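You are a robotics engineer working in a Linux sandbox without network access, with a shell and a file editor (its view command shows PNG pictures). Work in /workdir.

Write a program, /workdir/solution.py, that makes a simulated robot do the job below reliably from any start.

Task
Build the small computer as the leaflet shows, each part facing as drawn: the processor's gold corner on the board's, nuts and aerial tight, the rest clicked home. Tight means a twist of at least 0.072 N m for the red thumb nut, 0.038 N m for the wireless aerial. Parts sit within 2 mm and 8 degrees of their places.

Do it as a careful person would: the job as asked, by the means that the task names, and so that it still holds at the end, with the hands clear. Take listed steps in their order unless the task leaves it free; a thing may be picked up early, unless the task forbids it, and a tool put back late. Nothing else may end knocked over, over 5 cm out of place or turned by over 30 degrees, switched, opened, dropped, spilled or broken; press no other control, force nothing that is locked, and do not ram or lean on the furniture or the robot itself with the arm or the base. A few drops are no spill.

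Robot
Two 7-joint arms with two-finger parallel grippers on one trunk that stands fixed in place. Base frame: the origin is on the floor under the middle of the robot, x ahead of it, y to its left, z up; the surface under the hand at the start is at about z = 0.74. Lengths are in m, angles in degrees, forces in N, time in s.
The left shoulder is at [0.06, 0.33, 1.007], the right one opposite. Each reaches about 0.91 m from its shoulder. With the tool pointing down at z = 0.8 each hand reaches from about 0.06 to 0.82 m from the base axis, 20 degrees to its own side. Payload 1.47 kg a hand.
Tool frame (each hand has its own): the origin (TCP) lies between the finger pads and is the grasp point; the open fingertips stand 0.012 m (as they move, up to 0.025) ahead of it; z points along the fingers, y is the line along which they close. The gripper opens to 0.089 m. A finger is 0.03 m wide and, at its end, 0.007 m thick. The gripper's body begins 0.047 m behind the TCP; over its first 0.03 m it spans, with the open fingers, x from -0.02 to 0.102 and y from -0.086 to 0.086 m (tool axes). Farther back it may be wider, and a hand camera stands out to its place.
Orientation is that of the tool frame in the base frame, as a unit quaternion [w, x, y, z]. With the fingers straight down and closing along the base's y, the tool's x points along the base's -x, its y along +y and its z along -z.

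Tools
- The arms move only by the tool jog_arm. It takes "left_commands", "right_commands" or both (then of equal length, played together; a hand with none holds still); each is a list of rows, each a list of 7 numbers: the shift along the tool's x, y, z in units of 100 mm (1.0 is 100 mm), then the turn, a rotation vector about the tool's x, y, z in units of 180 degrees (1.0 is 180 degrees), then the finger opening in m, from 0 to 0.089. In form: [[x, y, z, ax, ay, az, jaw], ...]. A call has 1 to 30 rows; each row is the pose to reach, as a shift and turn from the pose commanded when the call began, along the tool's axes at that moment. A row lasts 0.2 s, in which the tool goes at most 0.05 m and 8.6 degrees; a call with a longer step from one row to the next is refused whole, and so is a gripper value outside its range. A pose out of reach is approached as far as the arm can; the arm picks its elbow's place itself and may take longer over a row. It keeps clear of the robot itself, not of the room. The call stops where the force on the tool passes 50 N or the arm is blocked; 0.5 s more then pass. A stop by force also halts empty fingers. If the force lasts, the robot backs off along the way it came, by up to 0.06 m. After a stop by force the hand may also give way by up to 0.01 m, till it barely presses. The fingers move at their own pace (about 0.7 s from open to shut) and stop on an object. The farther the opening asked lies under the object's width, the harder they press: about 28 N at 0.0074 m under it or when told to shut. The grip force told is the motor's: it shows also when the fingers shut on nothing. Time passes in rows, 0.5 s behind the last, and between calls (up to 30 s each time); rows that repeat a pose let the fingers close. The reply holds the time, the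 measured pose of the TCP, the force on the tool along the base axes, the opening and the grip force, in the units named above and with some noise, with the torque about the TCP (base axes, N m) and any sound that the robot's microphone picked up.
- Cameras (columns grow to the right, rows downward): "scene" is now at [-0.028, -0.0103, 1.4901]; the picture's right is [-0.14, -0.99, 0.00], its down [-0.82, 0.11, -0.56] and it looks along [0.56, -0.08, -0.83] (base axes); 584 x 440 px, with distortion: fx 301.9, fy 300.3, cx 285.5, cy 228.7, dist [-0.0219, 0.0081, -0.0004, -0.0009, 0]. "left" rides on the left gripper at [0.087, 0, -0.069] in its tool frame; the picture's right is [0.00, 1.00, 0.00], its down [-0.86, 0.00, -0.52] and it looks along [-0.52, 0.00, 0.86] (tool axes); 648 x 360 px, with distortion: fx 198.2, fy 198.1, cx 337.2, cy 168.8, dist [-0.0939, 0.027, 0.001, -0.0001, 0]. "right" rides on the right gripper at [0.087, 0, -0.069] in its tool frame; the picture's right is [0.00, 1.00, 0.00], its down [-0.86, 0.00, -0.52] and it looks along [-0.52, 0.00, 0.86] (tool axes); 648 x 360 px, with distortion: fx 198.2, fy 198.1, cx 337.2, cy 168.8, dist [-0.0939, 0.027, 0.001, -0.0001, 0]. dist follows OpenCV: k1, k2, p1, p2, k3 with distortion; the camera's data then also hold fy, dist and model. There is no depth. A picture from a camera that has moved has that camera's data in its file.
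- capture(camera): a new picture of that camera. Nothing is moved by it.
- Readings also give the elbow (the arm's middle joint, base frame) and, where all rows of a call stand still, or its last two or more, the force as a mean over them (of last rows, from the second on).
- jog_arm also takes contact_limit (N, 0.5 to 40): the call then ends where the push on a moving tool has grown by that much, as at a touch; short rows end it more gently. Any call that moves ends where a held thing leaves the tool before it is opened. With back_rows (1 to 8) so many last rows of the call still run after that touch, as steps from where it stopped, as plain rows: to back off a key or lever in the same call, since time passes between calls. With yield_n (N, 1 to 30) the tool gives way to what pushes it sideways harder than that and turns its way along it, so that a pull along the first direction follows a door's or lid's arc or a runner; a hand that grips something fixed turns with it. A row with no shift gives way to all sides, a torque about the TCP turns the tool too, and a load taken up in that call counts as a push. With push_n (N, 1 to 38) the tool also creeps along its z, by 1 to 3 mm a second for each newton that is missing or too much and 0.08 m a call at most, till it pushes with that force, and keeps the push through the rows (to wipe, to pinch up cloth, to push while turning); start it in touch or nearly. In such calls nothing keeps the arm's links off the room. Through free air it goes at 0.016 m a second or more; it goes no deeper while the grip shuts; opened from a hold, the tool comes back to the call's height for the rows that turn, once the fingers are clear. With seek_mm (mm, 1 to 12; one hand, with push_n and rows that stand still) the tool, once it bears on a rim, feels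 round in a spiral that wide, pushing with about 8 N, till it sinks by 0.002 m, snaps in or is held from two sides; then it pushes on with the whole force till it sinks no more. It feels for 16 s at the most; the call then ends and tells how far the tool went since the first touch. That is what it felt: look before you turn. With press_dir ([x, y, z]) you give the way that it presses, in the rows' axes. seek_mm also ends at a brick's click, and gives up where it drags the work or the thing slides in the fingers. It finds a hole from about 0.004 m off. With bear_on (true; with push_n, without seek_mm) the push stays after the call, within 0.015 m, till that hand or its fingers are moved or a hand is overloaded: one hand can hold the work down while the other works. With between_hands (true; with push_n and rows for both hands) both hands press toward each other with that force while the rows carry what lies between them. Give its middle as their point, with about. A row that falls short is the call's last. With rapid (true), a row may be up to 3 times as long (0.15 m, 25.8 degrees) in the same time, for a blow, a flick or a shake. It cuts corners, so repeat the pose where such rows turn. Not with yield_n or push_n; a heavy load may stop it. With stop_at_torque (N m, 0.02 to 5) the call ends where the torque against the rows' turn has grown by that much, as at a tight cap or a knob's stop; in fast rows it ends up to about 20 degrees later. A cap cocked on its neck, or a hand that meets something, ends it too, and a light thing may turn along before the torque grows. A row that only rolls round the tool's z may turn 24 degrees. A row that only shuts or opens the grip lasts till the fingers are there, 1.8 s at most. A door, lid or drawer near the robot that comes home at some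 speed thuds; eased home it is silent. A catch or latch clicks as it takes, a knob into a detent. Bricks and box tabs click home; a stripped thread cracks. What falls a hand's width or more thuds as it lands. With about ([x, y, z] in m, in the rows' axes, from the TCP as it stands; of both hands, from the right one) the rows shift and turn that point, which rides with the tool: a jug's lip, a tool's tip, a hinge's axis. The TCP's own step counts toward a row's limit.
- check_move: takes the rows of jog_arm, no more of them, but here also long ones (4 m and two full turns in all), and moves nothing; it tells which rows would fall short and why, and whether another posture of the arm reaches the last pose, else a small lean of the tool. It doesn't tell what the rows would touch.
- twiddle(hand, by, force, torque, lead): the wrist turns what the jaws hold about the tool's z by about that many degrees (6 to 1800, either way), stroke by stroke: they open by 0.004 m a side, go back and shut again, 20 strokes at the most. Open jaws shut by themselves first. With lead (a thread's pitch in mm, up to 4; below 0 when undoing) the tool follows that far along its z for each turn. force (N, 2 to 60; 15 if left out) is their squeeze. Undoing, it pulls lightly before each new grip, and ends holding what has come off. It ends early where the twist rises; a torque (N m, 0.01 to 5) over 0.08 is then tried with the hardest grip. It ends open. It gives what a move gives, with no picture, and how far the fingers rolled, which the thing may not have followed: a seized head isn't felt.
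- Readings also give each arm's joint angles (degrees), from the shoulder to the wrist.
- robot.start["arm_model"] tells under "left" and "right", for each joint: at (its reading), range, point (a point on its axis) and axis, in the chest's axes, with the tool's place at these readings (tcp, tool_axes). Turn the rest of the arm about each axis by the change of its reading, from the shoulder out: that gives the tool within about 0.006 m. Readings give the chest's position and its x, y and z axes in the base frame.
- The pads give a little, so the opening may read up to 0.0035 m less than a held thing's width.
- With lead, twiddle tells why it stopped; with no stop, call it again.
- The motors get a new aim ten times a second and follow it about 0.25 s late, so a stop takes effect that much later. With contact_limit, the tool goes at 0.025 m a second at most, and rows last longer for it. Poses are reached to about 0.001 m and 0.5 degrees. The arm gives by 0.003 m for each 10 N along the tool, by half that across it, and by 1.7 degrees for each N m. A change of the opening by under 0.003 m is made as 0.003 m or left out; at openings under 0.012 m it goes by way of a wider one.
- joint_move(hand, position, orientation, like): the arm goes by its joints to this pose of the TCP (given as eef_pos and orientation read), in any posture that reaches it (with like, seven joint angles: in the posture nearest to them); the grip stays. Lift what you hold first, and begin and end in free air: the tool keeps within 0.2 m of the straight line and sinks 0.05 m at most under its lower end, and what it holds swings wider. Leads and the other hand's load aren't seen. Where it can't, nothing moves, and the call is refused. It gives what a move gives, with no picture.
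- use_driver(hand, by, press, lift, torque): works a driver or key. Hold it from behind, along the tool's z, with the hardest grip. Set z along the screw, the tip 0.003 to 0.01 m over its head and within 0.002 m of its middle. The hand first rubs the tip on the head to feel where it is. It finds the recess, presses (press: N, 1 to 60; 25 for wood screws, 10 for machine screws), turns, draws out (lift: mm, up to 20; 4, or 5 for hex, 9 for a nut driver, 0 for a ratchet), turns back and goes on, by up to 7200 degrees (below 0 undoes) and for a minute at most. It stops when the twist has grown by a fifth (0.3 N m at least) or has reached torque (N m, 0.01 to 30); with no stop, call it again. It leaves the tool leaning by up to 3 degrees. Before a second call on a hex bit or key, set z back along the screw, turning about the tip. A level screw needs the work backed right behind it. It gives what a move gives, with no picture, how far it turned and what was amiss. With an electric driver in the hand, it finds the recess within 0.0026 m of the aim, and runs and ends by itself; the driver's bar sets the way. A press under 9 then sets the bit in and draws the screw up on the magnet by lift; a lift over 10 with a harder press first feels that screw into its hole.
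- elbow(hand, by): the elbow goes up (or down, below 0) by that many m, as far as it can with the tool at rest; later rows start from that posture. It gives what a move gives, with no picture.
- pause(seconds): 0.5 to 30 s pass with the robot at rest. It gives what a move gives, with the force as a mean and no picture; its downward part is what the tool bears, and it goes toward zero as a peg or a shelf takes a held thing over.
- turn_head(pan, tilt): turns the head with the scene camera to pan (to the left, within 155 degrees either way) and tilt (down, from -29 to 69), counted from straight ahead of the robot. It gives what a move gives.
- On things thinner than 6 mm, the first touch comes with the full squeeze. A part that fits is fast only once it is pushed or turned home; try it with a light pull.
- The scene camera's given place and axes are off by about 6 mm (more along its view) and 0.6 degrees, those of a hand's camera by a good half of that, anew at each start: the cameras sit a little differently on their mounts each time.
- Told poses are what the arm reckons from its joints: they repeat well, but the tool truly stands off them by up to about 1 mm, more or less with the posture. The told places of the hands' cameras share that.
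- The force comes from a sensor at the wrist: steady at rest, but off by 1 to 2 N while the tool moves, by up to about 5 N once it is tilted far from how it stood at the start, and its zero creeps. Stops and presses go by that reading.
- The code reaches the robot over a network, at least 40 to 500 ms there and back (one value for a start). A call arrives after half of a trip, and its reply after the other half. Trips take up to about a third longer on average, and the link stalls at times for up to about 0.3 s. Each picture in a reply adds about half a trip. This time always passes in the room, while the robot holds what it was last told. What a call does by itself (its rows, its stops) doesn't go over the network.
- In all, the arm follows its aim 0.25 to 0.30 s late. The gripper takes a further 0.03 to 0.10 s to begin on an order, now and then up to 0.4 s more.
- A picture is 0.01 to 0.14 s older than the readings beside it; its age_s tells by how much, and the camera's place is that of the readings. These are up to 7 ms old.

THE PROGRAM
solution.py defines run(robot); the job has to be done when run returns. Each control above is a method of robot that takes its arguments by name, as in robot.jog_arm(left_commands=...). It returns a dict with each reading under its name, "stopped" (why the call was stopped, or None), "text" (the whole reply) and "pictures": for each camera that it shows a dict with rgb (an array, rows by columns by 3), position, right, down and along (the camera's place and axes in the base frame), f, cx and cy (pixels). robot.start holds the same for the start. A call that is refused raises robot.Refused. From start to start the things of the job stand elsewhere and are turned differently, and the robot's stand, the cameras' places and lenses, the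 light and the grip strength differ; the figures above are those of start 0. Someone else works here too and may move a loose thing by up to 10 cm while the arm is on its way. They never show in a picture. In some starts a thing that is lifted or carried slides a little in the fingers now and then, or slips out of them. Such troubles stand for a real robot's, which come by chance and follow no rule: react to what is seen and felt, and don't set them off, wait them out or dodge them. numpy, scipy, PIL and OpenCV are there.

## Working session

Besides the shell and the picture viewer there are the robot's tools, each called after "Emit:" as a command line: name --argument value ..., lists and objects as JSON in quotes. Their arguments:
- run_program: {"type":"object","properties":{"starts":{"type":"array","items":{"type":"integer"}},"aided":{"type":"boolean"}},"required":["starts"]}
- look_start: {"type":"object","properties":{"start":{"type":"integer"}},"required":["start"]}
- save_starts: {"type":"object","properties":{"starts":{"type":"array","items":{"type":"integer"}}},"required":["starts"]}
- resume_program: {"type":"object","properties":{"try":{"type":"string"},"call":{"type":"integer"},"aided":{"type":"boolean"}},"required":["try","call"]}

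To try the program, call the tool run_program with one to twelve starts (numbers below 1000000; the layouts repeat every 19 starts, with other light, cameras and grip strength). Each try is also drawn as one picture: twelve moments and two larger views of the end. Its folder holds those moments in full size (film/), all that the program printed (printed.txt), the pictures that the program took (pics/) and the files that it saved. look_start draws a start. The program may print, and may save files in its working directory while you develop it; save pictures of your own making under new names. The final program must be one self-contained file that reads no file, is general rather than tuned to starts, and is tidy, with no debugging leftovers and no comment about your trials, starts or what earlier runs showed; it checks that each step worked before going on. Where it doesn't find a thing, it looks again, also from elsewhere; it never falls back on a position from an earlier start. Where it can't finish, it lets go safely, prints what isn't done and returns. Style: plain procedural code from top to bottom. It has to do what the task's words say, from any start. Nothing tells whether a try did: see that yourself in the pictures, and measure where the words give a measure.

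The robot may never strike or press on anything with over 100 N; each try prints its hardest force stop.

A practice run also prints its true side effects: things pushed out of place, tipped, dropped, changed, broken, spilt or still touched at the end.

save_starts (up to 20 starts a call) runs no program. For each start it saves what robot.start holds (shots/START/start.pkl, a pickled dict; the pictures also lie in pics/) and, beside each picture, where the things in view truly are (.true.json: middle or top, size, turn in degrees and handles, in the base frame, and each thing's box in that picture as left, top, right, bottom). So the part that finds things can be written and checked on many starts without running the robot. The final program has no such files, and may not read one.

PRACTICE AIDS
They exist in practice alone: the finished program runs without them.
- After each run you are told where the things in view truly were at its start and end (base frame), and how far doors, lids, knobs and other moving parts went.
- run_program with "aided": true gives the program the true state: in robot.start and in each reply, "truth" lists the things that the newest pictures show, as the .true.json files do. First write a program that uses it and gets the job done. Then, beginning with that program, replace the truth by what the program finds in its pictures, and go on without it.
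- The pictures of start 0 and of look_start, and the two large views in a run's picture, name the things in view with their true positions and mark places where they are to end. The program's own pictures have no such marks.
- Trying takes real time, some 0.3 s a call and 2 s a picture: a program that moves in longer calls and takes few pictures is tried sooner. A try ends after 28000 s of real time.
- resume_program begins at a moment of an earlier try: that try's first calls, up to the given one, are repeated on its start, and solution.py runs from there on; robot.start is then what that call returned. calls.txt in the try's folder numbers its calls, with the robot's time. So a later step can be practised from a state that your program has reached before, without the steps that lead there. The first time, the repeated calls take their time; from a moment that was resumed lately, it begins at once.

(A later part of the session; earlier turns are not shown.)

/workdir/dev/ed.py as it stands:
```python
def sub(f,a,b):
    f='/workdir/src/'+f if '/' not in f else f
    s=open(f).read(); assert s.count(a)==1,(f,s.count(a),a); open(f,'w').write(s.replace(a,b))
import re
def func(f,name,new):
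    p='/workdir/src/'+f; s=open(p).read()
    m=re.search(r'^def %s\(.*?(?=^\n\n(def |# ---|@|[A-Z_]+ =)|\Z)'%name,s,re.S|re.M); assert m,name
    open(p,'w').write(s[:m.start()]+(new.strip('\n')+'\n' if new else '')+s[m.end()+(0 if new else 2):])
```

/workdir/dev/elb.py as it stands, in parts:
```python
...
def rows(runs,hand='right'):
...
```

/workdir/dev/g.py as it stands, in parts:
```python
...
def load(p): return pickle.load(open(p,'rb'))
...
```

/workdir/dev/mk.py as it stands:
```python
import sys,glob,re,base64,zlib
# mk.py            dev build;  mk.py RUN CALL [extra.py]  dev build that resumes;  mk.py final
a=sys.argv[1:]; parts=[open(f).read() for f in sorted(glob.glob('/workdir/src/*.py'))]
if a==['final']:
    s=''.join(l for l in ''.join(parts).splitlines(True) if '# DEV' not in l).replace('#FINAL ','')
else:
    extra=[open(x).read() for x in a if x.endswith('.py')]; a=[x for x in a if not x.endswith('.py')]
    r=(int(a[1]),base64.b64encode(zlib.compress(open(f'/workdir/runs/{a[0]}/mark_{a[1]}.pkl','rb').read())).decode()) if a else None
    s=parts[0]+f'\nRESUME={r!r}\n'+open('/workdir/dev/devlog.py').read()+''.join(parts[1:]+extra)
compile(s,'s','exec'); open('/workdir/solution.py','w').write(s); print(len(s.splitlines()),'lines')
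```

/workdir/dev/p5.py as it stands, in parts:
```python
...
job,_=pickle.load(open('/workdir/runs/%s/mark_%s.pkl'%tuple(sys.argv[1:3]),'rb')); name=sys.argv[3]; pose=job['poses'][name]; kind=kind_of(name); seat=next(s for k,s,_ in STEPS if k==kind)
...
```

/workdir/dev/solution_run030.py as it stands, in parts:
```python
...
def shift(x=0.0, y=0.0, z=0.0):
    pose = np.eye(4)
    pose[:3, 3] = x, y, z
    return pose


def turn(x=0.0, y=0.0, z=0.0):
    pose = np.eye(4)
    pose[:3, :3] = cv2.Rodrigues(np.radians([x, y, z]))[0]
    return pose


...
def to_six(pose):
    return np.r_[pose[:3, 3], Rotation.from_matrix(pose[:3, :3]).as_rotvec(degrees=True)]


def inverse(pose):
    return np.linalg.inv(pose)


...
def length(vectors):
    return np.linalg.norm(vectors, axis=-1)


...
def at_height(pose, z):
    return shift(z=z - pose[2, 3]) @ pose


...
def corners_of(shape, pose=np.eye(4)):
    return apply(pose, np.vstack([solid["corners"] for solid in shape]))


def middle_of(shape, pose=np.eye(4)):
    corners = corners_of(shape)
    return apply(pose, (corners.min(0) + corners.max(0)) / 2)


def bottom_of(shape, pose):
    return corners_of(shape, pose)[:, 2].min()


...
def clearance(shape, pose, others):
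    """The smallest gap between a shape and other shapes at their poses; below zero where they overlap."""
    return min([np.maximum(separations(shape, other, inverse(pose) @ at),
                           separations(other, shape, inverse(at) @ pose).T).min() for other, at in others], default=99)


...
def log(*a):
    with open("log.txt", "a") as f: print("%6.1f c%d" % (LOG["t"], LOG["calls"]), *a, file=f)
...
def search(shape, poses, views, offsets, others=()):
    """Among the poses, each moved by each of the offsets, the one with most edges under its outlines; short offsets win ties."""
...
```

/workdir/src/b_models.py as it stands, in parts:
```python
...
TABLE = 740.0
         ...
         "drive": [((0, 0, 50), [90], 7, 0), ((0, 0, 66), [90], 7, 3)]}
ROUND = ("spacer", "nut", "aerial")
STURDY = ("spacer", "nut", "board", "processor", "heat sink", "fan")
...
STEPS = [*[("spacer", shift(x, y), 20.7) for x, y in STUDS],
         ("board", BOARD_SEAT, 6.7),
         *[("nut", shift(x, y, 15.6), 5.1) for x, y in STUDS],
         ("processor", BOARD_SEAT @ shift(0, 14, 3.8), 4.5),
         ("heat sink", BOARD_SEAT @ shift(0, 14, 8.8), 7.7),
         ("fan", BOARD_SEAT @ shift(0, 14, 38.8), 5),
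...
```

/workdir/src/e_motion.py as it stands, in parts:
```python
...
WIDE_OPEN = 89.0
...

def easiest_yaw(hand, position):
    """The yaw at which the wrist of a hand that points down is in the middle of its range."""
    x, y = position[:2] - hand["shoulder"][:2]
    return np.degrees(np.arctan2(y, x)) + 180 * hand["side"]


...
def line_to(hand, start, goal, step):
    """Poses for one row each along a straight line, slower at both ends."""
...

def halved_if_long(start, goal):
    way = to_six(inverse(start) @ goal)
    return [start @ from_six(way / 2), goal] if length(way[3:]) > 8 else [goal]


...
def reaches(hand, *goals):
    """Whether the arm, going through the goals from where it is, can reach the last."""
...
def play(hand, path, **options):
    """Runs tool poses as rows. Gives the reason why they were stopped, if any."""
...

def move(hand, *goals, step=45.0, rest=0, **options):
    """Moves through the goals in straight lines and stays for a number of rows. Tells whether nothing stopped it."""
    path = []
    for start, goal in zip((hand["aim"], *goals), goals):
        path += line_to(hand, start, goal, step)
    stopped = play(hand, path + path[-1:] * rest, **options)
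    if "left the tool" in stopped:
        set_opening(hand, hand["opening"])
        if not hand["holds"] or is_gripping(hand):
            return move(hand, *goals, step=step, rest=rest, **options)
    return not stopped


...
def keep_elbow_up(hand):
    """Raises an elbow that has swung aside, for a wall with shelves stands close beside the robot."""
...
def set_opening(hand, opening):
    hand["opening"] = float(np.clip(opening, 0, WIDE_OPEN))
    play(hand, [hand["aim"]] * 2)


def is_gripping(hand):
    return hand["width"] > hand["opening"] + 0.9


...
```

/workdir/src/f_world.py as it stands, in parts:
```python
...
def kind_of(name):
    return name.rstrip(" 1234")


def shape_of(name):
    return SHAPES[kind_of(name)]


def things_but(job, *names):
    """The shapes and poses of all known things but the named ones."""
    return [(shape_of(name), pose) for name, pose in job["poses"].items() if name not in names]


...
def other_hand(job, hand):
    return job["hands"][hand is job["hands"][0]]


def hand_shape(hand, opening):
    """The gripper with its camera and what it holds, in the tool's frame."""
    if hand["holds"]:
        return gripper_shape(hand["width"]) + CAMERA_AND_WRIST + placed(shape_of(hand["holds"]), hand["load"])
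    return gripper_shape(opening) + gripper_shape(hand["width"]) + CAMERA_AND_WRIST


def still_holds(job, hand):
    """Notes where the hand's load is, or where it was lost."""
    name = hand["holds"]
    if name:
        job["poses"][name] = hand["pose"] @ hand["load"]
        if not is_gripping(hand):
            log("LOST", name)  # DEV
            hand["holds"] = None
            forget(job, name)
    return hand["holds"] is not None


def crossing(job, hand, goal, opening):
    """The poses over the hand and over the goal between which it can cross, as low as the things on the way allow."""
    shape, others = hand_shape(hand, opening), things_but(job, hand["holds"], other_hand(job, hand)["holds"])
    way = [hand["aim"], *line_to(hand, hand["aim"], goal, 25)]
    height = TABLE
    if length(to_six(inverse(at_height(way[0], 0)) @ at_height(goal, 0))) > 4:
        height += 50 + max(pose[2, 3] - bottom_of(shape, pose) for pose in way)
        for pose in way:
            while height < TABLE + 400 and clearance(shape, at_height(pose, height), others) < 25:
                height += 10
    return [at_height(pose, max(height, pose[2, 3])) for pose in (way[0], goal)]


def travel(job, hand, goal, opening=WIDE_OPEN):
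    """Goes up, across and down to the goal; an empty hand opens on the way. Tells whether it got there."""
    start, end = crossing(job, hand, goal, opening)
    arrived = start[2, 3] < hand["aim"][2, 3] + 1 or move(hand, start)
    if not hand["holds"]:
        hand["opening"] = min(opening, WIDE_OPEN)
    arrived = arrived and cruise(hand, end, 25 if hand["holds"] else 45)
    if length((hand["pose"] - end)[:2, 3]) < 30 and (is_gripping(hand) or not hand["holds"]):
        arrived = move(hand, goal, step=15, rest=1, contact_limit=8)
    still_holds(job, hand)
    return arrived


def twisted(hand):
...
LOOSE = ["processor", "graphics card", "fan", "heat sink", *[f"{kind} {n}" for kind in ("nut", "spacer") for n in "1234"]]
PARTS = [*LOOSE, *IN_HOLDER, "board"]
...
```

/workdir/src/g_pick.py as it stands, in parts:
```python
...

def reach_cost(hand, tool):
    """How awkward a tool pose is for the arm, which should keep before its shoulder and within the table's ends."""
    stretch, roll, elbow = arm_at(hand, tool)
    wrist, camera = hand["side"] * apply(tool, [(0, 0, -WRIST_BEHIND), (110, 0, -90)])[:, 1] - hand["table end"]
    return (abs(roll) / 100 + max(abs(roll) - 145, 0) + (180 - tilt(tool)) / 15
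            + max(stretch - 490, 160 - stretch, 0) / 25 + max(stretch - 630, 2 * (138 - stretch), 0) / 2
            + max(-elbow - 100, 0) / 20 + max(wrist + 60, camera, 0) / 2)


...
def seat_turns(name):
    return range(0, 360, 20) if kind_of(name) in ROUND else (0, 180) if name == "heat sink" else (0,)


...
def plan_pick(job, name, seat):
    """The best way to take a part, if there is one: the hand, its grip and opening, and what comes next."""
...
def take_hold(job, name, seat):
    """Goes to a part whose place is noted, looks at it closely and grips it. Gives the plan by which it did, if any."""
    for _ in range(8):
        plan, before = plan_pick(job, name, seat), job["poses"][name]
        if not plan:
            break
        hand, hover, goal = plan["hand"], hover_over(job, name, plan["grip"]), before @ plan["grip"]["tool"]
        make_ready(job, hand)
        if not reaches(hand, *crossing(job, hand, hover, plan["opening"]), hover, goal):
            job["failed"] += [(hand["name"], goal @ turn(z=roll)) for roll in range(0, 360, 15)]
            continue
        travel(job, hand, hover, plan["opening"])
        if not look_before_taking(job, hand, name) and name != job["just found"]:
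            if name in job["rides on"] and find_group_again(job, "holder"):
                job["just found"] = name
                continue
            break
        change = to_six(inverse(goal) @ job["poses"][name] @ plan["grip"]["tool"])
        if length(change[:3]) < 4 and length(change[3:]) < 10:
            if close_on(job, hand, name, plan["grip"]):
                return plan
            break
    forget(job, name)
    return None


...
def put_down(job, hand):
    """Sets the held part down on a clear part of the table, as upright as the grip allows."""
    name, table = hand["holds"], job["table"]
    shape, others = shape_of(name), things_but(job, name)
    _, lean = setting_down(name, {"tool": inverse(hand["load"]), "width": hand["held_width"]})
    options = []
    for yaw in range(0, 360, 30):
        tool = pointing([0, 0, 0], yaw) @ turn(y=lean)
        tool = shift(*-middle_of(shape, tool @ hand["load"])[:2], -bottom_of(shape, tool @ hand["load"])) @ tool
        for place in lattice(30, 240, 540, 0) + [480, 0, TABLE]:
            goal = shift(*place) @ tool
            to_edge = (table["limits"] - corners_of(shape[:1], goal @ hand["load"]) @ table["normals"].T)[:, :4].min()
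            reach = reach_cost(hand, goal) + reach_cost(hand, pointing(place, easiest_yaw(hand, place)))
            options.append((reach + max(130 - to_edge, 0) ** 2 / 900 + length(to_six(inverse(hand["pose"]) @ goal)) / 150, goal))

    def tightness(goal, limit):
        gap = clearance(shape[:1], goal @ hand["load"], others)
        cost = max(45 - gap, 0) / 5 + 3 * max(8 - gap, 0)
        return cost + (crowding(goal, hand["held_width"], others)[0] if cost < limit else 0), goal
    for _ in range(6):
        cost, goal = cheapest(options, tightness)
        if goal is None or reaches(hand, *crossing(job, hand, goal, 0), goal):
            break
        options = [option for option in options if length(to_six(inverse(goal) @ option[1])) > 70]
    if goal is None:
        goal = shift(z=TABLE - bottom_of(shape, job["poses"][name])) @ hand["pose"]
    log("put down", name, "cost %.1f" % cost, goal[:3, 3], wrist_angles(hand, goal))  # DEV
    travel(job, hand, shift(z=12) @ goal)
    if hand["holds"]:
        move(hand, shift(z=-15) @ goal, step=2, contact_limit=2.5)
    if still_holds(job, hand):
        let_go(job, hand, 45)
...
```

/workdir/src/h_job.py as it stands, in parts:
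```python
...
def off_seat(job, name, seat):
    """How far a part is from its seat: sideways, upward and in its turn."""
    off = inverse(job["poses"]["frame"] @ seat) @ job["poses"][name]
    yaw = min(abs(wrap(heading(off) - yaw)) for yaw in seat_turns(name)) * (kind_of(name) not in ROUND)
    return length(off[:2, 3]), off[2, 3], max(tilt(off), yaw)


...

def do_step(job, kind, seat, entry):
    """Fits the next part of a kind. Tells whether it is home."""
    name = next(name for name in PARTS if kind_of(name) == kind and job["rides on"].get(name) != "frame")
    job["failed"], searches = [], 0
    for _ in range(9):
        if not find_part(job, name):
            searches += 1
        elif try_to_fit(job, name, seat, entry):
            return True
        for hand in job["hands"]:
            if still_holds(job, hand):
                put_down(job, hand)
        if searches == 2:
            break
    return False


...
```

```bash
cd /workdir; cat dev/dr.py; ls runs; python3 dev/dr.py
```

```text
import re,glob,sys,numpy as np,collections
R=collections.defaultdict(list)
num=lambda s:np.array([float(x) for x in s.split()])
for f in sorted(glob.glob('/workdir/runs/0[2-9]*/log.txt')):
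    if f.split('/')[3][:3]<(sys.argv[1] if len(sys.argv)>1 else '024'): continue
    last=None; cur=None
    def close():
        global cur
        if cur: R[cur[0].rstrip(' 1234')].append((round(cur[1][2]-740),-1 if cur[3] is None else round(np.linalg.norm((cur[3]-cur[1])[:2]))))
        cur=None
    for l in open(f):
        m=re.search(r'mv [lr] \[([^]]*)\]',l)
        if m: last=num(m[1])
        m=re.search(r'LOST (.*)',l)
        if m: close(); cur=[m[1].strip(),last,1.5,None]
        m=re.search(r'sighted (.*) \d+ ([-\d.]+) \[([^]]*)\]',l)
        if m and cur and float(m[2])>cur[2]: cur[2:]=float(m[2]),num(m[3])
        if ' plan ' in l: close()
    close()
for k,v in R.items(): print(k,' '.join(f'{h}:{d}' for h,d in sorted(v)))
003_start0
004_start3
005_start3
006_start3
007_start3
008_start3
009_start0
009_start1
009_start2
009_start4
009_start5
009_start6
009_start7
009_start8
009_start9
010_start3
011_start3
012_start3
013_start3
014_start3
015_start3
016_start3
017_start3
018_start3
019_start3
020_start3
021_start0
021_start1
021_start2
021_start4
021_start5
021_start6
021_start7
021_start8
022_start10
022_start11
022_start12
022_start13
022_start14
022_start9
023_start1
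024_start1
024_start4
024_start5
024_start7
025_start13
025_start15
025_start16
025_start3
026_start10
026_start2
026_start3
026_start6
026_start8
026_start9
027_start13
027_start6
028_start6
029_start17
029_start18
029_start21
029_start23
029_start27
029_start32
030_start38
030_start39
030_start40
030_start41
030_start42
030_start43
030_start44
030_start45
030_start46
030_start47
031_start38
034_start45
035_start48
035_start49
035_start50
035_start51
035_start52
035_start53
035_start54
035_start55
035_start56
035_start57
035_start64
036_start52
036_start67
036_start68
036_start69
036_start70
036_start71
036_start72
036_start73
036_start74
036_start75
036_start76
036_start77
memory 76:-1 76:1 76:1 76:1 136:41 140:39
spacer 71:18 76:16 87:-1 87:13 87:28 87:29 87:77 87:215 88:43 88:122 91:211 108:83
drive 152:100 192:1 231:-1
board 53:50 88:81
fan 40:0 125:41 126:4 137:8 154:43
power module 132:1 228:145
heat sink 67:27 127:64 127:68 162:2
nut 83:13 88:20 118:12
aerial 132:38
processor 66:39 73:9 94:6 114:1 114:15
graphics card 52:6 167:9
```

```bash
cd /workdir; cp -r src /tmp/src_036; cd dev; cat > /tmp/e1.py <<'EOF'
from ed import *
func('f_world.py','crossing','''
def to_edge(job, points):
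    """How far inside the table's edge each point lies."""
    return (job["table"]["limits"] - points @ job["table"]["normals"].T)[:, :4].min(1)


def low_way(job, hand, goals, opening):
    """Way points over the straight lines through some goals, as low as the things there allow.

    An empty hand keeps its height, and a loaded one follows what lies below it.
    """
    shape, others = hand_shape(hand, opening), things_but(job, hand["holds"], other_hand(job, hand)["holds"])
    floor, room = (30, 12) if kind_of(hand["holds"] or "") in SMALL else (50, 25)
    way, heights = np.array([hand["aim"], *lines_through(hand, goals, 25)]), []
    for pose in way:
        pose = shift(z=TABLE + floor - bottom_of(shape, pose)) @ pose
        for thing in others:
            while pose[2, 3] < TABLE + 400 and clearance(shape, pose, [thing]) < room:
                pose = shift(z=room / 3) @ pose
        heights.append(pose[2, 3])
    apart = length(way[:, None, :2, 3] - way[:, :2, 3])
    heights = (heights - (0.8 if hand["holds"] else 0) * np.maximum(apart - 25, 0)).max(1)
    heights += np.linspace(*np.maximum(way[:, 2, 3] - heights, 0)[[0, -1]], len(way))
    return [at_height(pose, height) for pose, height in zip(way, heights)]


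def route(job, hand, goal, opening):
    """Way points from over the hand to over the goal. A load goes round tall things and keeps off the table's edge."""
    start = hand["aim"]
    if length(to_six(inverse(at_height(start, 0)) @ at_height(goal, 0))) < 4:
        return [start, goal]
    ways, (x, y) = [low_way(job, hand, [goal], opening)], (goal - start)[:2, 3]
    if not hand["holds"] or length([x, y]) < 80:
        return ways[0]

    def risk(way):
        loads = np.array([middle_of(shape_of(hand["holds"]), pose @ hand["load"]) for pose in way])
        falls = loads[:, 2] - TABLE + 20
        return sum(falls / 100 + 3 * np.exp(-to_edge(job, loads) / falls) + [reach_cost(hand, pose) / 10 for pose in way])
    halfway = at_height(ways[0][len(ways[0]) // 2], start[2, 3])
    ways += [low_way(job, hand, [shift(-bow * y, bow * x) @ halfway, goal], opening) for bow in (-0.4, -0.2, 0.2, 0.4)]
    return min(ways, key=risk)
''')
func('f_world.py','travel','''
def travel(job, hand, goal, opening=WIDE_OPEN):
    """Goes up, across and down to the goal; an empty hand opens on the way. Tells whether it got there."""
    start, *way = route(job, hand, goal, opening)
    arrived = start[2, 3] < hand["aim"][2, 3] + 1 or move(hand, start)
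    if not hand["holds"]:
        hand["opening"] = min(opening, WIDE_OPEN)
    arrived = arrived and cruise(hand, way)
    if length((hand["pose"] - goal)[:2, 3]) < 30 and (is_gripping(hand) or not hand["holds"]):
        arrived = move(hand, goal, step=15, rest=1, contact_limit=8)
    still_holds(job, hand)
    return arrived
''')
# reach_cost belongs with the arm's model
import re
s=open('/workdir/src/g_pick.py').read()
m=re.search(r'^def reach_cost.*?(?=^\n\n@)',s,re.S|re.M); rc=m[0]
func('g_pick.py','reach_cost','')
sub('e_motion.py','def easiest_yaw(',rc+'\n\ndef easiest_yaw(')
sub('e_motion.py','def halved_if_long(','''def lines_through(hand, goals, step):
    return [pose for start, goal in zip((hand["aim"], *goals), goals) for pose in line_to(hand, start, goal, step)]


def halved_if_long(''')
func('e_motion.py','move','''
def move(hand, *goals, step=45.0, rest=0, **options):
    """Moves through the goals in straight lines and stays for a number of rows. Tells whether nothing stopped it."""
    path = lines_through(hand, goals, step)
    stopped = play(hand, path + path[-1:] * rest, **options)
    if "left the tool" in stopped:
        set_opening(hand, hand["opening"])
        if not hand["holds"] or is_gripping(hand):
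            nearest = np.argmin([length(to_six(inverse(hand["aim"]) @ goal)) for goal in goals])
            return move(hand, *goals[nearest:], step=step, rest=rest, **options)
    return not stopped
''')
func('e_motion.py','cruise','''
def cruise(hand, way):
    """Follows way points through free air in short legs, minding the elbow. Tells whether nothing stopped it."""
    for leg in np.array_split(way, 1 + len(way) // 11):
        if not move(hand, *(leg if hand["holds"] else leg[-1:])):
            return False
        keep_elbow_up(hand)
    return True
''')
sub('g_pick.py','''        if not reaches(hand, *crossing(job, hand, hover, plan["opening"]), hover, goal):''','''        way = route(job, hand, hover, plan["opening"])
        if not reaches(hand, way[0], way[-1], hover, goal):''')
sub('g_pick.py','''        if goal is None or reaches(hand, *crossing(job, hand, goal, 0), goal):
            break
''','''        way = [] if goal is None else low_way(job, hand, [goal], 0)
        if not way or reaches(hand, way[0], way[-1], goal):
            break
''')
sub('g_pick.py','''            to_edge = (table["limits"] - corners_of(shape[:1], goal @ hand["load"]) @ table["normals"].T)[:, :4].min()
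''','''            margin = to_edge(job, corners_of(shape[:1], goal @ hand["load"])).min()
''')
sub('g_pick.py','max(130 - to_edge, 0)','max(130 - margin, 0)')
sub('g_pick.py','''    name, table = hand["holds"], job["table"]
''','''    name = hand["holds"]
''')
sub('b_models.py','ROUND = (','SMALL = ("spacer", "nut", "processor")\nROUND = (')
EOF
PYTHONPATH=. python3 /tmp/e1.py; cd ..; python3 dev/mk.py; cat dev/devlog.py; cat dev/p5.py; ls runs/036_start70 | head -30; grep -n "def table_in" -A22 src/*.py
```

```text
2145 lines

import pickle, time, os
np.set_printoptions(suppress=True, linewidth=200, precision=2)
LOG = {"n": 0, "tag": "", "t": 0, "calls": 0}
def log(*a):
    with open("log.txt", "a") as f: print("%6.1f c%d" % (LOG["t"], LOG["calls"]), *a, file=f)
def log_view(hand, picture):
    d = dict(picture, cam=hand["name"], camera=dict(hand["camera"]), pose=hand["pose"], read={k: v for k, v in hand["reply"].items() if k not in ("pictures", "truth", "arm_model")},
             poses=dict(LOG["job"]["poses"]), rides=dict(LOG["job"]["rides on"]), holds=hand["holds"], load=hand.get("load"), truth=LOG.get("truth"))
    pickle.dump(d, open("snap_%03d_%s.pkl" % (LOG["n"], LOG["tag"]), "wb")); log("view", LOG["n"], hand["name"]); LOG["n"] += 1
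def log_move(hand, goal, options, reply):
    extra = {k: v for k, v in reply.items() if not k.startswith(("left", "right", "text", "truth", "time", "chest", "head", "pictures", "stopped in")) and v is not None}
    if "stopped" in extra: extra["stopped"] = extra["stopped"].split("; the commanded")[0][8:]
    log("  mv", hand["name"][0], goal[:3, 3].round(1), "err", to_six(inverse(goal) @ hand["pose"]), "F", hand["force"], "w %.1f" % hand["width"], options or "", extra or "")
class Counted:
    def __init__(s, r): s.r = r; s.start = r.start; s.Refused = r.Refused
    def __getattr__(s, n):
        def f(**k):
            LOG["calls"] += 1
            r = getattr(s.r, n)(**k); LOG["t"] = r.get("time", LOG["t"]); LOG["truth"] = r.get("truth")
            with open("texts.txt", "a") as o: print("c%d" % LOG["calls"], n, r["text"], file=o)
            return r
        return f
def strip(job): return dict(job, hands=[{k: v for k, v in h.items() if k not in ("robot", "reply")} for h in job["hands"]])
def mark(job, what, extra={}):
    log("MARK", what); pickle.dump((strip(job), {k: v for k, v in extra.items() if k not in ("job", "hand")}), open("mark_%d.pkl" % LOG["calls"], "wb"))
def resumed(job, robot):
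    if RESUME:
        import base64, zlib
        job, LOG["extra"] = pickle.loads(zlib.decompress(base64.b64decode(RESUME[1]))); LOG["calls"] = RESUME[0]
        for h in job["hands"]: note_readings(h, robot.start)
        if "seats" in job:
            LOG["extra"] = {"number": len(job["seats"]) - 1}
            job["rides on"] = {**dict.fromkeys(IN_HOLDER, "holder"), **{n: "frame" for n in job.pop("seats") if n != "frame"}}; job["last seen"] = {}
    for h in job["hands"]: h["robot"] = Counted(robot)
    LOG["job"] = job
    return job
SKIP = ()
def skip_step(job, number, kind):
    if number < LOG.get("extra", {}).get("number", 0) or kind in SKIP or number in SKIP: return True
    LOG["tag"] = kind.replace(" ", "_"); mark(job, "step %d %s" % (number, kind), {"number": number})
# p5.py RUN CALL NAME: plan costs at a mark
from p1 import *
job,_=pickle.load(open('/workdir/runs/%s/mark_%s.pkl'%tuple(sys.argv[1:3]),'rb')); name=sys.argv[3]; pose=job['poses'][name]; kind=kind_of(name); seat=next(s for k,s,_ in STEPS if k==kind)
print(pose[:3].round(2).tolist(),bottom_of(shape_of(name),pose))
grips=list(pinching_grips(kind,pose,things_round(job,name,pose,25))); rows=[]
fittings=fitting_grips(kind); costs=np.array([fitting_costs(job,name,seat,g) for g in fittings]).T; print(costs)
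for g in grips+fittings:
    tool=pose@g['tool']; c,room=crowding(tool,g['width'],things_round(job,name,pose,220))
    worst=min((clearance(open_hand(g['width'],room),tool,[(shape_of(n),p)]),n) for n,p in job['poses'].items() if n!=name)
    rc=[reach_cost(h,tool) for h in job['hands']]; k=int(np.argmin(rc))
    ho=handing_over(job,job['hands'][k],g,zip(costs[1-k],fittings),60)[0]
    rows.append((c+g['shaky']+min(rc)+min(ho,35),'w%.0f crowd %.1f shaky %.1f reach %.1f %.1f over %.1f'%(g['width'],c,g['shaky'],*rc,ho),'%.1f %s'%worst,g['tool'][:3,3],round(180-tilt(tool)),g['use']))
for r in sorted(rows,key=first)[:7]: print(*r[1:])
sf.log=print; plan_pick(job,name,seat)
calls.txt
film
film.png
log.txt
mark_83.pkl
pics
printed.txt
snap_000_.pkl
snap_001_.pkl
snap_002_.pkl
snap_003_.pkl
snap_004_.pkl
snap_005_.pkl
snap_006_.pkl
snap_007_.pkl
snap_008_.pkl
snap_009_.pkl
snap_010_.pkl
snap_011_.pkl
snap_012_.pkl
snap_013_.pkl
snap_014_.pkl
snap_015_.pkl
snap_016_.pkl
snap_017_.pkl
snap_018_spacer.pkl
snap_019_spacer.pkl
snap_020_spacer.pkl
snap_021_spacer.pkl
snap_022_spacer.pkl
src/d_find.py:113:def table_in(chart):
src/d_find.py-114-    """The table top as a solid, a little smaller than the chart shows it."""
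src/d_find.py-115-    middle, sides, angle = cv2.minAreaRect(np.float32(chart["cells"][chart["on table"] > 0]))
src/d_find.py-116-    corners = cv2.boxPoints((middle, (sides[0] - 10, sides[1] - 10), angle))
src/d_find.py-117-    return prism(cv2.convexHull(corners)[:, 0], TABLE - 20, TABLE, "table")
src/d_find.py-118-
src/d_find.py-119-
src/d_find.py-120-# ---------------------------------------------------------------- finding a part that may lie in any way
src/d_find.py-121-
src/d_find.py-122-QUARTER_TURNS = np.array([turn(*vector) for vector in Rotation.create_group("O").as_rotvec(degrees=True)])
src/d_find.py-123-SIDES = [turn(), turn(x=180), turn(x=90), turn(x=-90), turn(y=90), turn(y=-90)]
src/d_find.py-124-SIGHT_LINES = unit(np.array([line for line in lattice(1, 2, 2, 2) + [0.05, 0.03, 0.04] if abs(line).max() > 1.5]))
src/d_find.py-125-
src/d_find.py-126-
src/d_find.py-127-def skin_of(shape, count):
src/d_find.py-128-    """Points spread over a shape's surface, their normals, materials and weights. Small patches get extra points."""
src/d_find.py-129-    corners = corners_of(shape)
src/d_find.py-130-    points = np.random.default_rng(0).uniform(corners.min(0) - 0.5, corners.max(0) + 0.5, (60000, 3))
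src/d_find.py-131-    gaps = np.array([(solid["normals"] @ points.T - solid["limits"][:, None]).max(0) for solid in shape])
src/d_find.py-132-    skin = np.flatnonzero(abs(gaps.min(0) - 0.25) < 0.25)[:3000]
src/d_find.py-133-    solids = [shape[k] for k in gaps.argmin(0)[skin]]
src/d_find.py-134-    normals = np.array([solid["normals"][(solid["normals"] @ point - solid["limits"]).argmax()]
src/d_find.py-135-                        for solid, point in zip(solids, points[skin])])
```

```bash
cd /workdir/dev; cat p1.py sf.py | head -40; cat > rt.py <<'EOF'
# rt.py RUN...: routes of loads at each step's mark
from p1 import *
import time,glob
ims=[]
for run in sys.argv[1:]:
  im=np.full((700,1200,3),255,np.uint8); P=lambda p:(int(600-p[1]),int(850-p[0]))
  for n,f in enumerate(sorted(glob.glob('/workdir/runs/%s/mark_*.pkl'%run),key=lambda f:int(f.split('_')[-1][:-4]))):
    job,ex=pickle.load(open(f,'rb')); kind,seat,entry=STEPS[ex['number']]
    name=next(name for name in PARTS if kind_of(name)==kind and job['rides on'].get(name)!='frame')
    if n==0:
        cv2.polylines(im,[np.array([P(p) for p in job['table']['corners'][:4]])],True,(0,0,0))
        for k,p in job['poses'].items(): cv2.polylines(im,[cv2.convexHull(np.array([P(q) for q in corners_of(shape_of(k),p)]))],True,(130,130,130))
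    if name not in job['poses']: continue
    plan=plan_pick(job,name,seat); h=plan['hand']; g=plan['grip']
    h.update(holds=name,load=inverse(g['tool']),width=g['width'],held_width=g['width']); h['aim']=h['pose']=shift(z=30)@job['poses'][name]@g['tool']
    tool=min((job['poses']['frame']@seat@turn(z=y)@g['tool'] for y in seat_turns(name)),key=lambda t:reach_cost(h,t))
    t=time.time(); way=route(job,h,shift(z=entry+14)@tool,0); t=time.time()-t
    hs=[bottom_of(shape_of(name),p@h['load'])-TABLE for p in way]
    print(run,name,'%.1fs'%t,' '.join('%.0f'%x for x in hs),'rows',len(lines_through(h,way[1:],45)),len(way)-1)
    cv2.polylines(im,[np.array([P(p[:3,3]) for p in way])],False,{'spacer':(0,0,0),'nut':(0,0,255)}.get(kind,(255,0,0)),2)
  ims.append(cv2.resize(im,None,fx=.6,fy=.6,interpolation=cv2.INTER_AREA))
cv2.imwrite('/tmp/rt.png',np.vstack([np.hstack(ims[i:i+2]) for i in range(0,len(ims),2)]))
EOF
export OMP_NUM_THREADS=1; python3 rt.py 036_start52 036_start71 036_start76 036_start69
```

```text
# offline survey check + planner timing on recorded runs
from sf import *
import sf,sys
LINES=[]
sf.log=lambda *a:LINES.append(a)
def fake_hand(name):
    side=1 if name=='left' else -1
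    p=pointing([300,500*side,TABLE+320],180*side)
    return {"name":name,"side":side,"shoulder":np.array([60,330*side,1007]),"pose":p,"aim":p,"width":89,"opening":89,"holds":None,"clicks":0}
def job_of(R):
    cache='/tmp/job_%s.pkl'%R
    if os.path.exists(cache) and 'fresh' not in sys.argv: return pickle.load(open(cache,'rb'))
    fs=sorted(glob.glob('/workdir/runs/%s/snap_*'%R)); cam={}
    for f in fs[::-1]:
        d=load(f); cam.setdefault(d['cam'],d['camera'])
        if len(cam)==2: break
    vs=[V(f) for f in fs[:8]]; vs=[make_view(v,cam[v['d']['cam']]) for v in vs]
    job={"hands":[fake_hand('left'),fake_hand('right')],"poses":{"frame":load(fs[19])['poses']['frame']},"rides on":{},"last seen":{},"failed":[],"chance":np.random.default_rng(0)}
    t=time.time(); raw=[make_view(v,dict(cam[v['d']['cam']],error=np.eye(4))) for v in vs]
    fr,sc=spot(new_chart(raw,6),SHAPES['frame'],resting_poses('frame'))[0]
    find_fixtures(job,vs); find_loose(job,vs)
    old=load(fs[18])['poses']; out=[]
    for n,p in old.items():
        c=[q for m,q in job['poses'].items() if kind_of(m)==kind_of(n)]
        d=min([length((q-p)[:3,3]) for q in c],default=999)
        if d>1.5: out.append('%s %.1f'%(n,d))
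    print(R,'frame %.2f'%sc,to_six(inverse(job['poses']['frame'])@fr)[[0,1,5]],'%.0fs'%(time.time()-t),len(job['poses']),len(old),out)
    print('   ',[(l[1],[s for _,s in l[2]][:5 if l[1] in('nut','spacer') else 2]) for l in LINES if l[0]=='spot']); LINES.clear()
    pickle.dump(job,open(cache,'wb')); return job
RUNS=['021_start%d'%n for n in (0,1,2,4,5,6,7,8)]+['022_start%d'%n for n in range(9,15)]
if __name__=='__main__':
    for R in RUNS[int(sys.argv[1])::2]: job_of(R)
import re,glob,pickle,time
import os; os.environ['OPENBLAS_NUM_THREADS']='1'
for f in sorted(glob.glob('/workdir/src/*.py')): exec(compile(open(f).read(),f,'exec'))
from g import load,save,grid
np.set_printoptions(suppress=True,linewidth=160,precision=2)
MR=np.eye(4); MR[:3,:3]=np.array([[0,1,0],[-0.8556,0,-0.5176],[-0.5176,0,0.8556]]).T
MOUNTS={'right':shift(86.9,-0.6,-69.08)@MR,'left':shift(86.4,-1.0,-69.1)@MR}
def V(p,c=None,gains=None):
036_start52 spacer 1 0.2s 30 30 30 30 30 46 47 47 47 rows 8 8
036_start52 spacer 2 0.1s 30 30 30 30 30 30 47 47 47 rows 8 8
036_start52 spacer 3 0.2s 30 30 30 30 30 30 34 47 47 47 rows 9 9
036_start52 spacer 4 0.2s 30 30 38 38 38 38 31 47 47 47 rows 9 9
036_start52 board 0.4s 58 58 58 58 58 58 58 58 58 58 58 58 rows 11 11
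036_start52 nut 1 0.0s 32 38 46 46 46 rows 4 4
036_start52 nut 2 0.1s 30 30 42 46 47 47 rows 5 5
036_start52 nut 3 0.4s 30 30 30 38 50 50 50 62 62 62 66 70 70 70 66 rows 14 14
036_start52 nut 4 0.0s 30 37 46 47 47 47 rows 5 5
036_start52 processor 0.2s 44 43 62 60 63 62 69 67 66 65 63 rows 10 10
036_start52 heat sink 0.4s 50 50 50 50 58 67 67 67 67 75 75 75 75 83 83 rows 14 14
036_start52 fan 0.7s 83 89 92 92 92 89 78 66 64 72 75 75 75 72 67 67 67 67 67 67 67 67 67 67 75 86 97 100 100 100 100 100 100 100 100 rows 36 34
036_start52 memory 1 0.2s 50 50 67 67 67 75 92 108 108 108 108 101 rows 11 11
036_start52 memory 2 0.2s 50 50 67 67 67 72 92 92 92 92 92 92 rows 11 11
036_start52 graphics card 0.5s 114 121 121 120 123 137 137 133 130 114 92 90 70 50 65 67 68 82 104 108 111 111 114 115 rows 26 23
036_start52 power module 0.2s 75 75 68 58 67 67 67 76 83 83 rows 9 9
036_start52 aerial 0.2s 50 50 50 50 50 58 58 58 rows 7 7
036_start52 drive 0.2s 58 58 58 58 50 50 50 50 50 50 67 67 67 67 rows 13 13
036_start71 spacer 1 0.1s 30 34 46 47 47 47 rows 5 5
036_start71 spacer 2 0.1s 30 30 30 30 30 31 47 47 47 rows 8 8
036_start71 spacer 3 0.3s 30 30 30 38 42 42 42 30 30 30 30 30 30 30 46 47 47 rows 16 16
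036_start71 spacer 4 0.1s 30 30 30 46 46 47 rows 5 5
036_start71 board 0.4s 58 58 58 58 58 58 58 58 58 58 58 58 rows 11 11
036_start71 nut 1 0.0s 31 38 46 47 47 rows 4 4
036_start71 nut 2 0.3s 30 30 30 42 54 54 54 55 55 51 51 51 51 51 47 rows 14 14
036_start71 nut 3 0.3s 30 33 50 54 54 54 54 55 55 55 55 47 rows 11 11
036_start71 nut 4 0.0s 30 33 42 47 47 47 rows 5 5
036_start71 processor 0.3s 44 43 61 60 63 62 68 67 66 65 63 rows 10 10
036_start71 heat sink 0.4s 50 50 50 50 58 67 67 67 67 75 75 75 75 83 83 rows 14 14
036_start71 fan 0.7s 83 88 92 92 92 88 77 77 88 92 92 92 88 77 67 67 67 67 67 67 67 67 67 73 85 97 100 100 100 100 100 100 100 100 rows 35 33
036_start71 memory 1 0.2s 50 50 67 67 67 75 92 108 108 108 108 101 rows 11 11
036_start71 memory 2 0.2s 50 50 67 67 67 72 92 92 92 92 92 92 rows 11 11
036_start71 graphics card 0.5s 114 121 120 121 121 129 137 133 130 114 93 90 70 58 66 67 68 82 104 108 111 111 112 114 rows 26 23
036_start71 power module 0.2s 75 75 69 58 67 67 67 77 83 83 rows 9 9
036_start71 aerial 0.2s 50 50 50 50 50 58 58 58 rows 7 7
036_start71 drive 0.2s 58 58 58 58 50 50 50 50 50 50 67 67 67 67 rows 13 13
036_start76 spacer 1 0.2s 42 42 46 46 46 46 42 38 31 31 35 47 47 47 rows 13 13
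036_start76 spacer 2 0.3s 30 30 30 30 30 30 30 30 30 30 30 30 30 30 31 47 47 47 rows 17 17
036_start76 spacer 3 0.4s 30 30 30 30 30 30 30 30 30 38 38 42 42 42 30 30 31 31 31 31 47 47 47 rows 22 22
036_start76 spacer 4 0.1s 30 30 30 30 30 30 46 46 47 rows 8 8
036_start76 board 0.4s 58 58 58 58 58 58 58 58 58 58 58 58 58 rows 12 12
036_start76 nut 1 0.3s 30 30 30 30 30 30 30 30 30 38 43 47 47 47 rows 13 13
036_start76 nut 2 0.4s 30 38 38 38 38 38 38 38 38 38 46 46 50 54 62 62 62 62 50 51 51 51 47 rows 22 22
036_start76 nut 3 0.5s 30 30 30 30 30 30 30 30 38 38 38 38 50 54 58 70 70 70 70 70 70 66 rows 21 21
036_start76 nut 4 0.3s 30 30 30 30 30 30 31 39 39 39 39 47 47 47 rows 13 13
036_start76 processor 0.2s 44 45 61 60 59 62 68 67 66 65 63 rows 10 10
036_start76 heat sink 0.4s 58 67 67 67 67 67 67 67 67 75 83 83 83 83 83 rows 14 14
036_start76 fan 0.5s 50 51 66 75 75 75 66 51 50 50 50 50 50 50 58 67 67 67 68 83 92 100 100 100 100 100 100 rows 26 26
036_start76 memory 1 0.3s 50 50 50 50 58 74 92 108 108 108 108 108 108 rows 12 12
036_start76 memory 2 0.3s 50 50 58 58 58 72 91 108 108 108 108 108 92 92 rows 13 13
036_start76 graphics card 0.4s 58 56 56 55 55 61 62 61 71 78 84 91 97 100 104 103 108 112 114 rows 18 18
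036_start76 power module 0.2s 75 75 67 58 58 67 67 67 74 83 83 rows 10 10
036_start76 aerial 0.2s 50 50 50 50 50 50 58 58 58 rows 8 8
036_start76 drive 0.2s 58 58 58 58 50 50 50 50 50 50 50 67 67 67 67 rows 14 14
036_start69 spacer 1 0.2s 30 30 30 30 31 35 47 47 47 rows 8 8
036_start69 spacer 2 0.2s 30 30 30 30 30 30 30 34 46 47 47 rows 10 10
036_start69 spacer 3 0.1s 30 30 30 30 34 46 47 47 rows 7 7
036_start69 spacer 4 0.3s 30 30 30 30 30 30 38 46 47 51 55 55 55 51 47 47 rows 15 15
036_start69 board 0.4s 58 58 58 58 58 58 58 58 58 58 58 58 rows 11 11
036_start69 nut 1 0.2s 30 30 30 30 30 30 39 47 47 47 rows 9 9
036_start69 nut 2 0.4s 30 38 38 38 38 38 38 38 38 38 42 42 50 62 62 62 62 50 51 51 51 47 rows 21 21
036_start69 nut 3 0.4s 30 30 30 30 30 30 38 50 50 50 54 66 70 70 70 70 70 66 rows 17 17
036_start69 nut 4 0.2s 30 30 38 38 39 39 39 47 47 47 rows 9 9
036_start69 processor 0.3s 44 44 62 61 63 62 61 68 67 66 65 64 rows 11 11
036_start69 heat sink 0.6s 104 114 133 133 133 133 117 97 78 67 67 67 67 67 67 75 75 75 75 83 83 rows 22 20
036_start69 fan 0.6s 50 50 50 50 50 50 50 59 67 67 67 67 67 67 74 75 75 75 75 75 75 67 67 79 92 100 100 100 100 100 100 100 rows 31 31
036_start69 memory 1 0.2s 50 50 67 67 67 67 67 83 92 92 92 92 rows 11 11
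036_start69 memory 2 0.2s 50 50 67 67 67 67 75 92 92 92 92 92 92 rows 12 12
036_start69 graphics card 0.4s 134 135 134 135 133 132 126 134 133 133 114 94 75 78 86 94 107 127 147 167 186 190 191 rows 25 22
036_start69 power module 0.2s 75 75 68 67 67 67 67 76 83 83 rows 9 9
036_start69 aerial 0.2s 50 50 50 50 50 50 58 58 58 rows 8 8
036_start69 drive 0.2s 58 58 58 58 50 50 50 50 50 50 67 67 67 67 rows 13 13
```

View /tmp/rt.png

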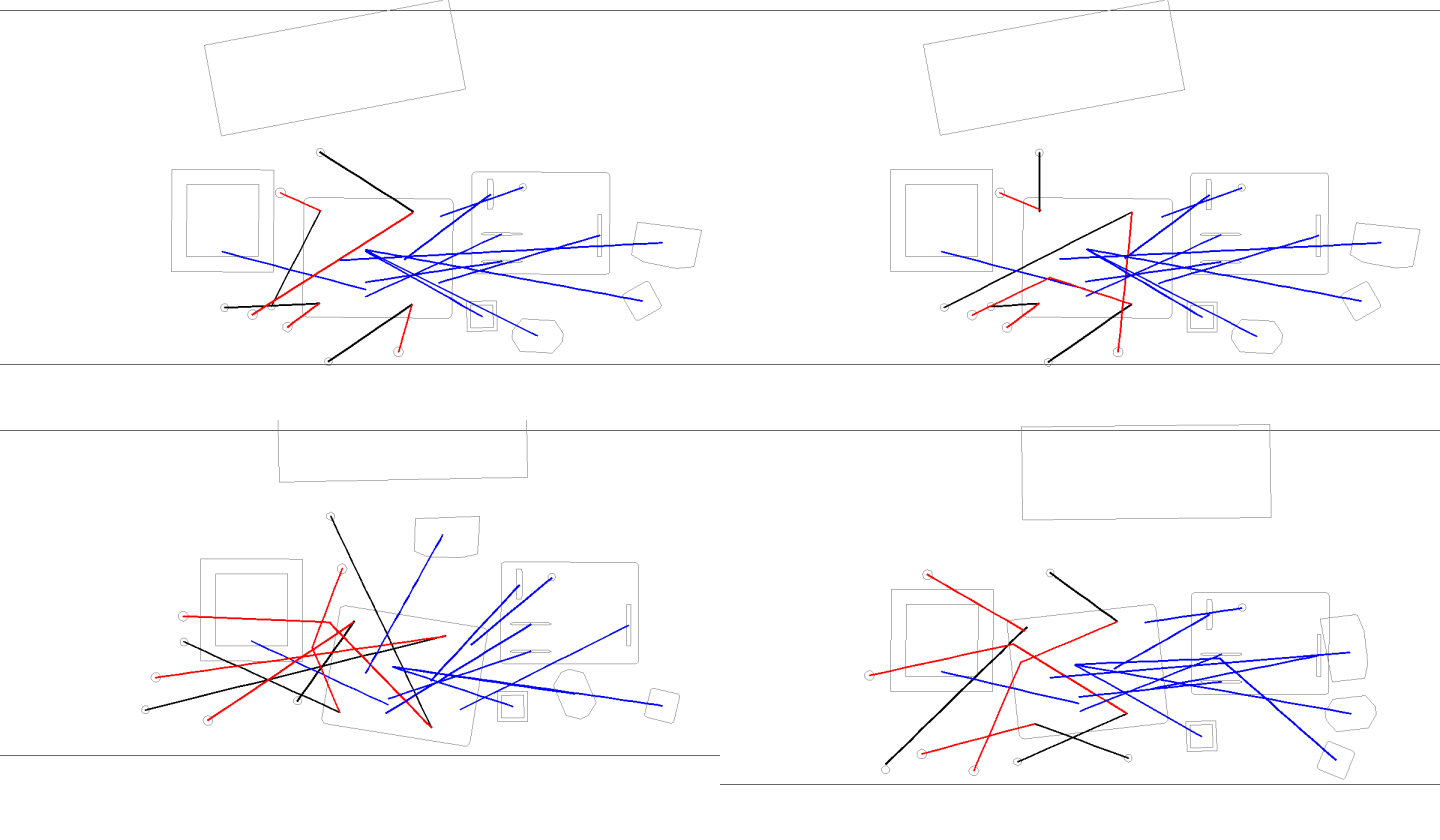

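```bash
cd /workdir/dev; cat > /tmp/e2.py <<'EOF'
from ed import *
sub('h_job.py','''def do_step(job, kind, seat, entry):
    """Fits the next part of a kind. Tells whether it is home."""
    name = next(name for name in PARTS if kind_of(name) == kind and job["rides on"].get(name) != "frame")
    job["failed"], searches = [], 0
''','''def next_part(job, kind, seat):
    """A part of a kind that isn't fitted yet; of the spacers or nuts, the one nearest to the seat."""
    names = [name for name in PARTS if kind_of(name) == kind and job["rides on"].get(name) != "frame"]
    known = [name for name in names if name in job["poses"] and name in LOOSE]
    return min(known, key=lambda name: off_seat(job, name, seat)[0], default=names[0])


def do_step(job, kind, seat, entry):
    """Fits the next part of a kind. Tells whether it is home."""
    name, job["failed"], searches = next_part(job, kind, seat), [], 0
''')
EOF
PYTHONPATH=. python3 /tmp/e2.py; cd ..; python3 dev/mk.py; cat > dev/ft.py <<'EOF'
# first-try statistics per kind
import re,glob,sys,collections
R=collections.defaultdict(list)
for f in sorted(sum([glob.glob('/workdir/runs/%s*/log.txt'%a) for a in sys.argv[1:]],[])):
    for blk in open(f).read().split(' MARK step ')[1:]:
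        kind=blk.split('\n')[0].split(' ',1)[1]
        if 'LOST' in blk: continue
        pl=re.findall(r' plan .*',blk)
        ins=re.findall(r'inspected \[([^]]*)\]',blk)
        R[kind].append((blk.count(' lowered '),[[round(float(x),1) for x in i.split()] for i in ins],f.split('/')[3],pl[-1] if pl else ''))
for k,v in R.items():
    print(k,collections.Counter(x[0] for x in v),'inspections',sum(len(x[1])>0 for x in v))
for x in R['heat sink']: print(x[0],x[1],x[2][-2:],re.sub(' +',' ',x[3][16:]))
EOF
python3 dev/ft.py 030 035 036
```

```text
2151 lines
spacer Counter({1: 109, 2: 1, 3: 1}) inspections 0
board Counter({1: 28}) inspections 0
nut Counter({1: 110, 2: 1}) inspections 0
processor Counter({1: 25}) inspections 0
heat sink Counter({1: 17, 2: 9}) inspections 9
fan Counter({1: 24, 2: 2}) inspections 2
memory Counter({1: 52, 2: 1}) inspections 1
graphics card Counter({1: 27}) inspections 27
power module Counter({1: 28}) inspections 0
aerial Counter({1: 27}) inspections 0
drive Counter({1: 26, 2: 1}) inspections 17
1 [] 39 right cost 2.6 54 64.0 [-155.92 -0. 0.01] [-0. -0. 36.67] fitting
2 [[1.8, -0.0, 4.5, 0.0, -1.7, 0.0]] 40 right cost 3.4 54 64.0 [-258.92 0. 0.01] [-0. -0. 36.67] fitting
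1 [] 41 right cost 14.7 54 64.0 [-158.68 0. 0. ] [-0. -0. 36.67] fitting
2 [[1.7, -0.0, 0.0, -0.0, 0.1, -0.0]] 42 right cost 2.8 54 64.0 [-246.06 -0.01 0. ] [-0. -0. 36.67] fitting
2 [[0.7, 0.0, 12.9, -0.0, -1.3, 0.1]] 43 right cost 3.2 54 64.0 [-231.31 0. 0. ] [-0. -0. 36.67] fitting
1 [] 46 right cost 5.0 54 64.0 [-212.39 0. 0.01] [-0. 0. 31.67] fitting
1 [] 47 left cost 11.2 54 64.0 [57.22 0. 0.01] [ 0. 0. 36.67] fitting
1 [] 48 right cost 3.3 54 64.0 [-83.22 0. 0.01] [ 0. 0. 36.67] fitting
1 [] 49 right cost 3.4 54 64.0 [-175.68 -0. 0.01] [ 0. -0. 31.67] fitting
1 [] 50 right cost 3.1 54 64.0 [-173.85 0. -0. ] [-0. -0. 36.67] fitting
1 [] 51 right cost 3.2 54 64.0 [-130.82 -0. 0.01] [-0. -0. 36.67] fitting
1 [] 53 right cost 2.3 54 64.0 [-164.4 -0. 0. ] [-0. -0. 36.67] fitting
1 [] 54 right cost 2.8 54 64.0 [-187.84 0.02 -0. ] [-0. -0. 36.67] fitting
1 [] 55 right cost 3.4 54 64.0 [-211.59 0. 0. ] [-0. -0. 36.67] fitting
1 [] 64 right cost 2.9 54 64.0 [-209.79 0. 0. ] [ 0. -0. 31.67] fitting
1 [] 52 right cost 2.7 54 64.0 [-183.9 0. 0. ] [-0. -0. 36.67] fitting
2 [[1.1, -0.0, -0.3, -0.0, 0.2, 0.0]] 67 right cost 3.3 54 64.0 [-83.29 0.01 0. ] [ 0. 0. 36.67] fitting
1 [] 68 right cost 3.4 54 64.0 [-176.07 -0. 0.01] [ 0. -0. 31.67] fitting
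1 [] 69 right cost 3.1 54 64.0 [-173.99 0. -0. ] [-0. -0. 36.67] fitting
2 [[1.4, 0.0, -0.1, 0.0, 0.2, -0.0]] 71 right cost 2.8 54 64.0 [-183.43 0. 0.01] [-0. -0. 36.67] fitting
2 [[2.2, -0.0, -0.4, -0.0, -0.0, 0.0]] 72 right cost 2.3 54 64.0 [-163.91 -0.01 0. ] [-0. -0. 36.67] fitting
2 [[1.4, -0.0, 1.0, -0.1, 0.4, -0.0]] 73 right cost 3.0 54 64.0 [-188.2 2.57 0.38] [-0. -0. 36.67] fitting
2 [[2.2, -0.0, 6.8, -0.1, -2.3, 0.0]] 74 right cost 3.4 54 64.0 [-211.38 0. -0. ] [-0. -0. 36.67] fitting
1 [] 75 right cost 3.7 54 64.0 [-220.13 -0. 0. ] [-0. 0. 31.67] fitting
2 [[1.1, -0.0, -0.1, -0.0, 0.1, -0.0]] 76 right cost 2.6 54 64.0 [-243.51 0. 0. ] [ 0. 0. 36.67] fitting
1 [] 77 right cost 2.6 54 64.0 [-156.07 -0. 0. ] [-0. -0. 36.67] fitting
```

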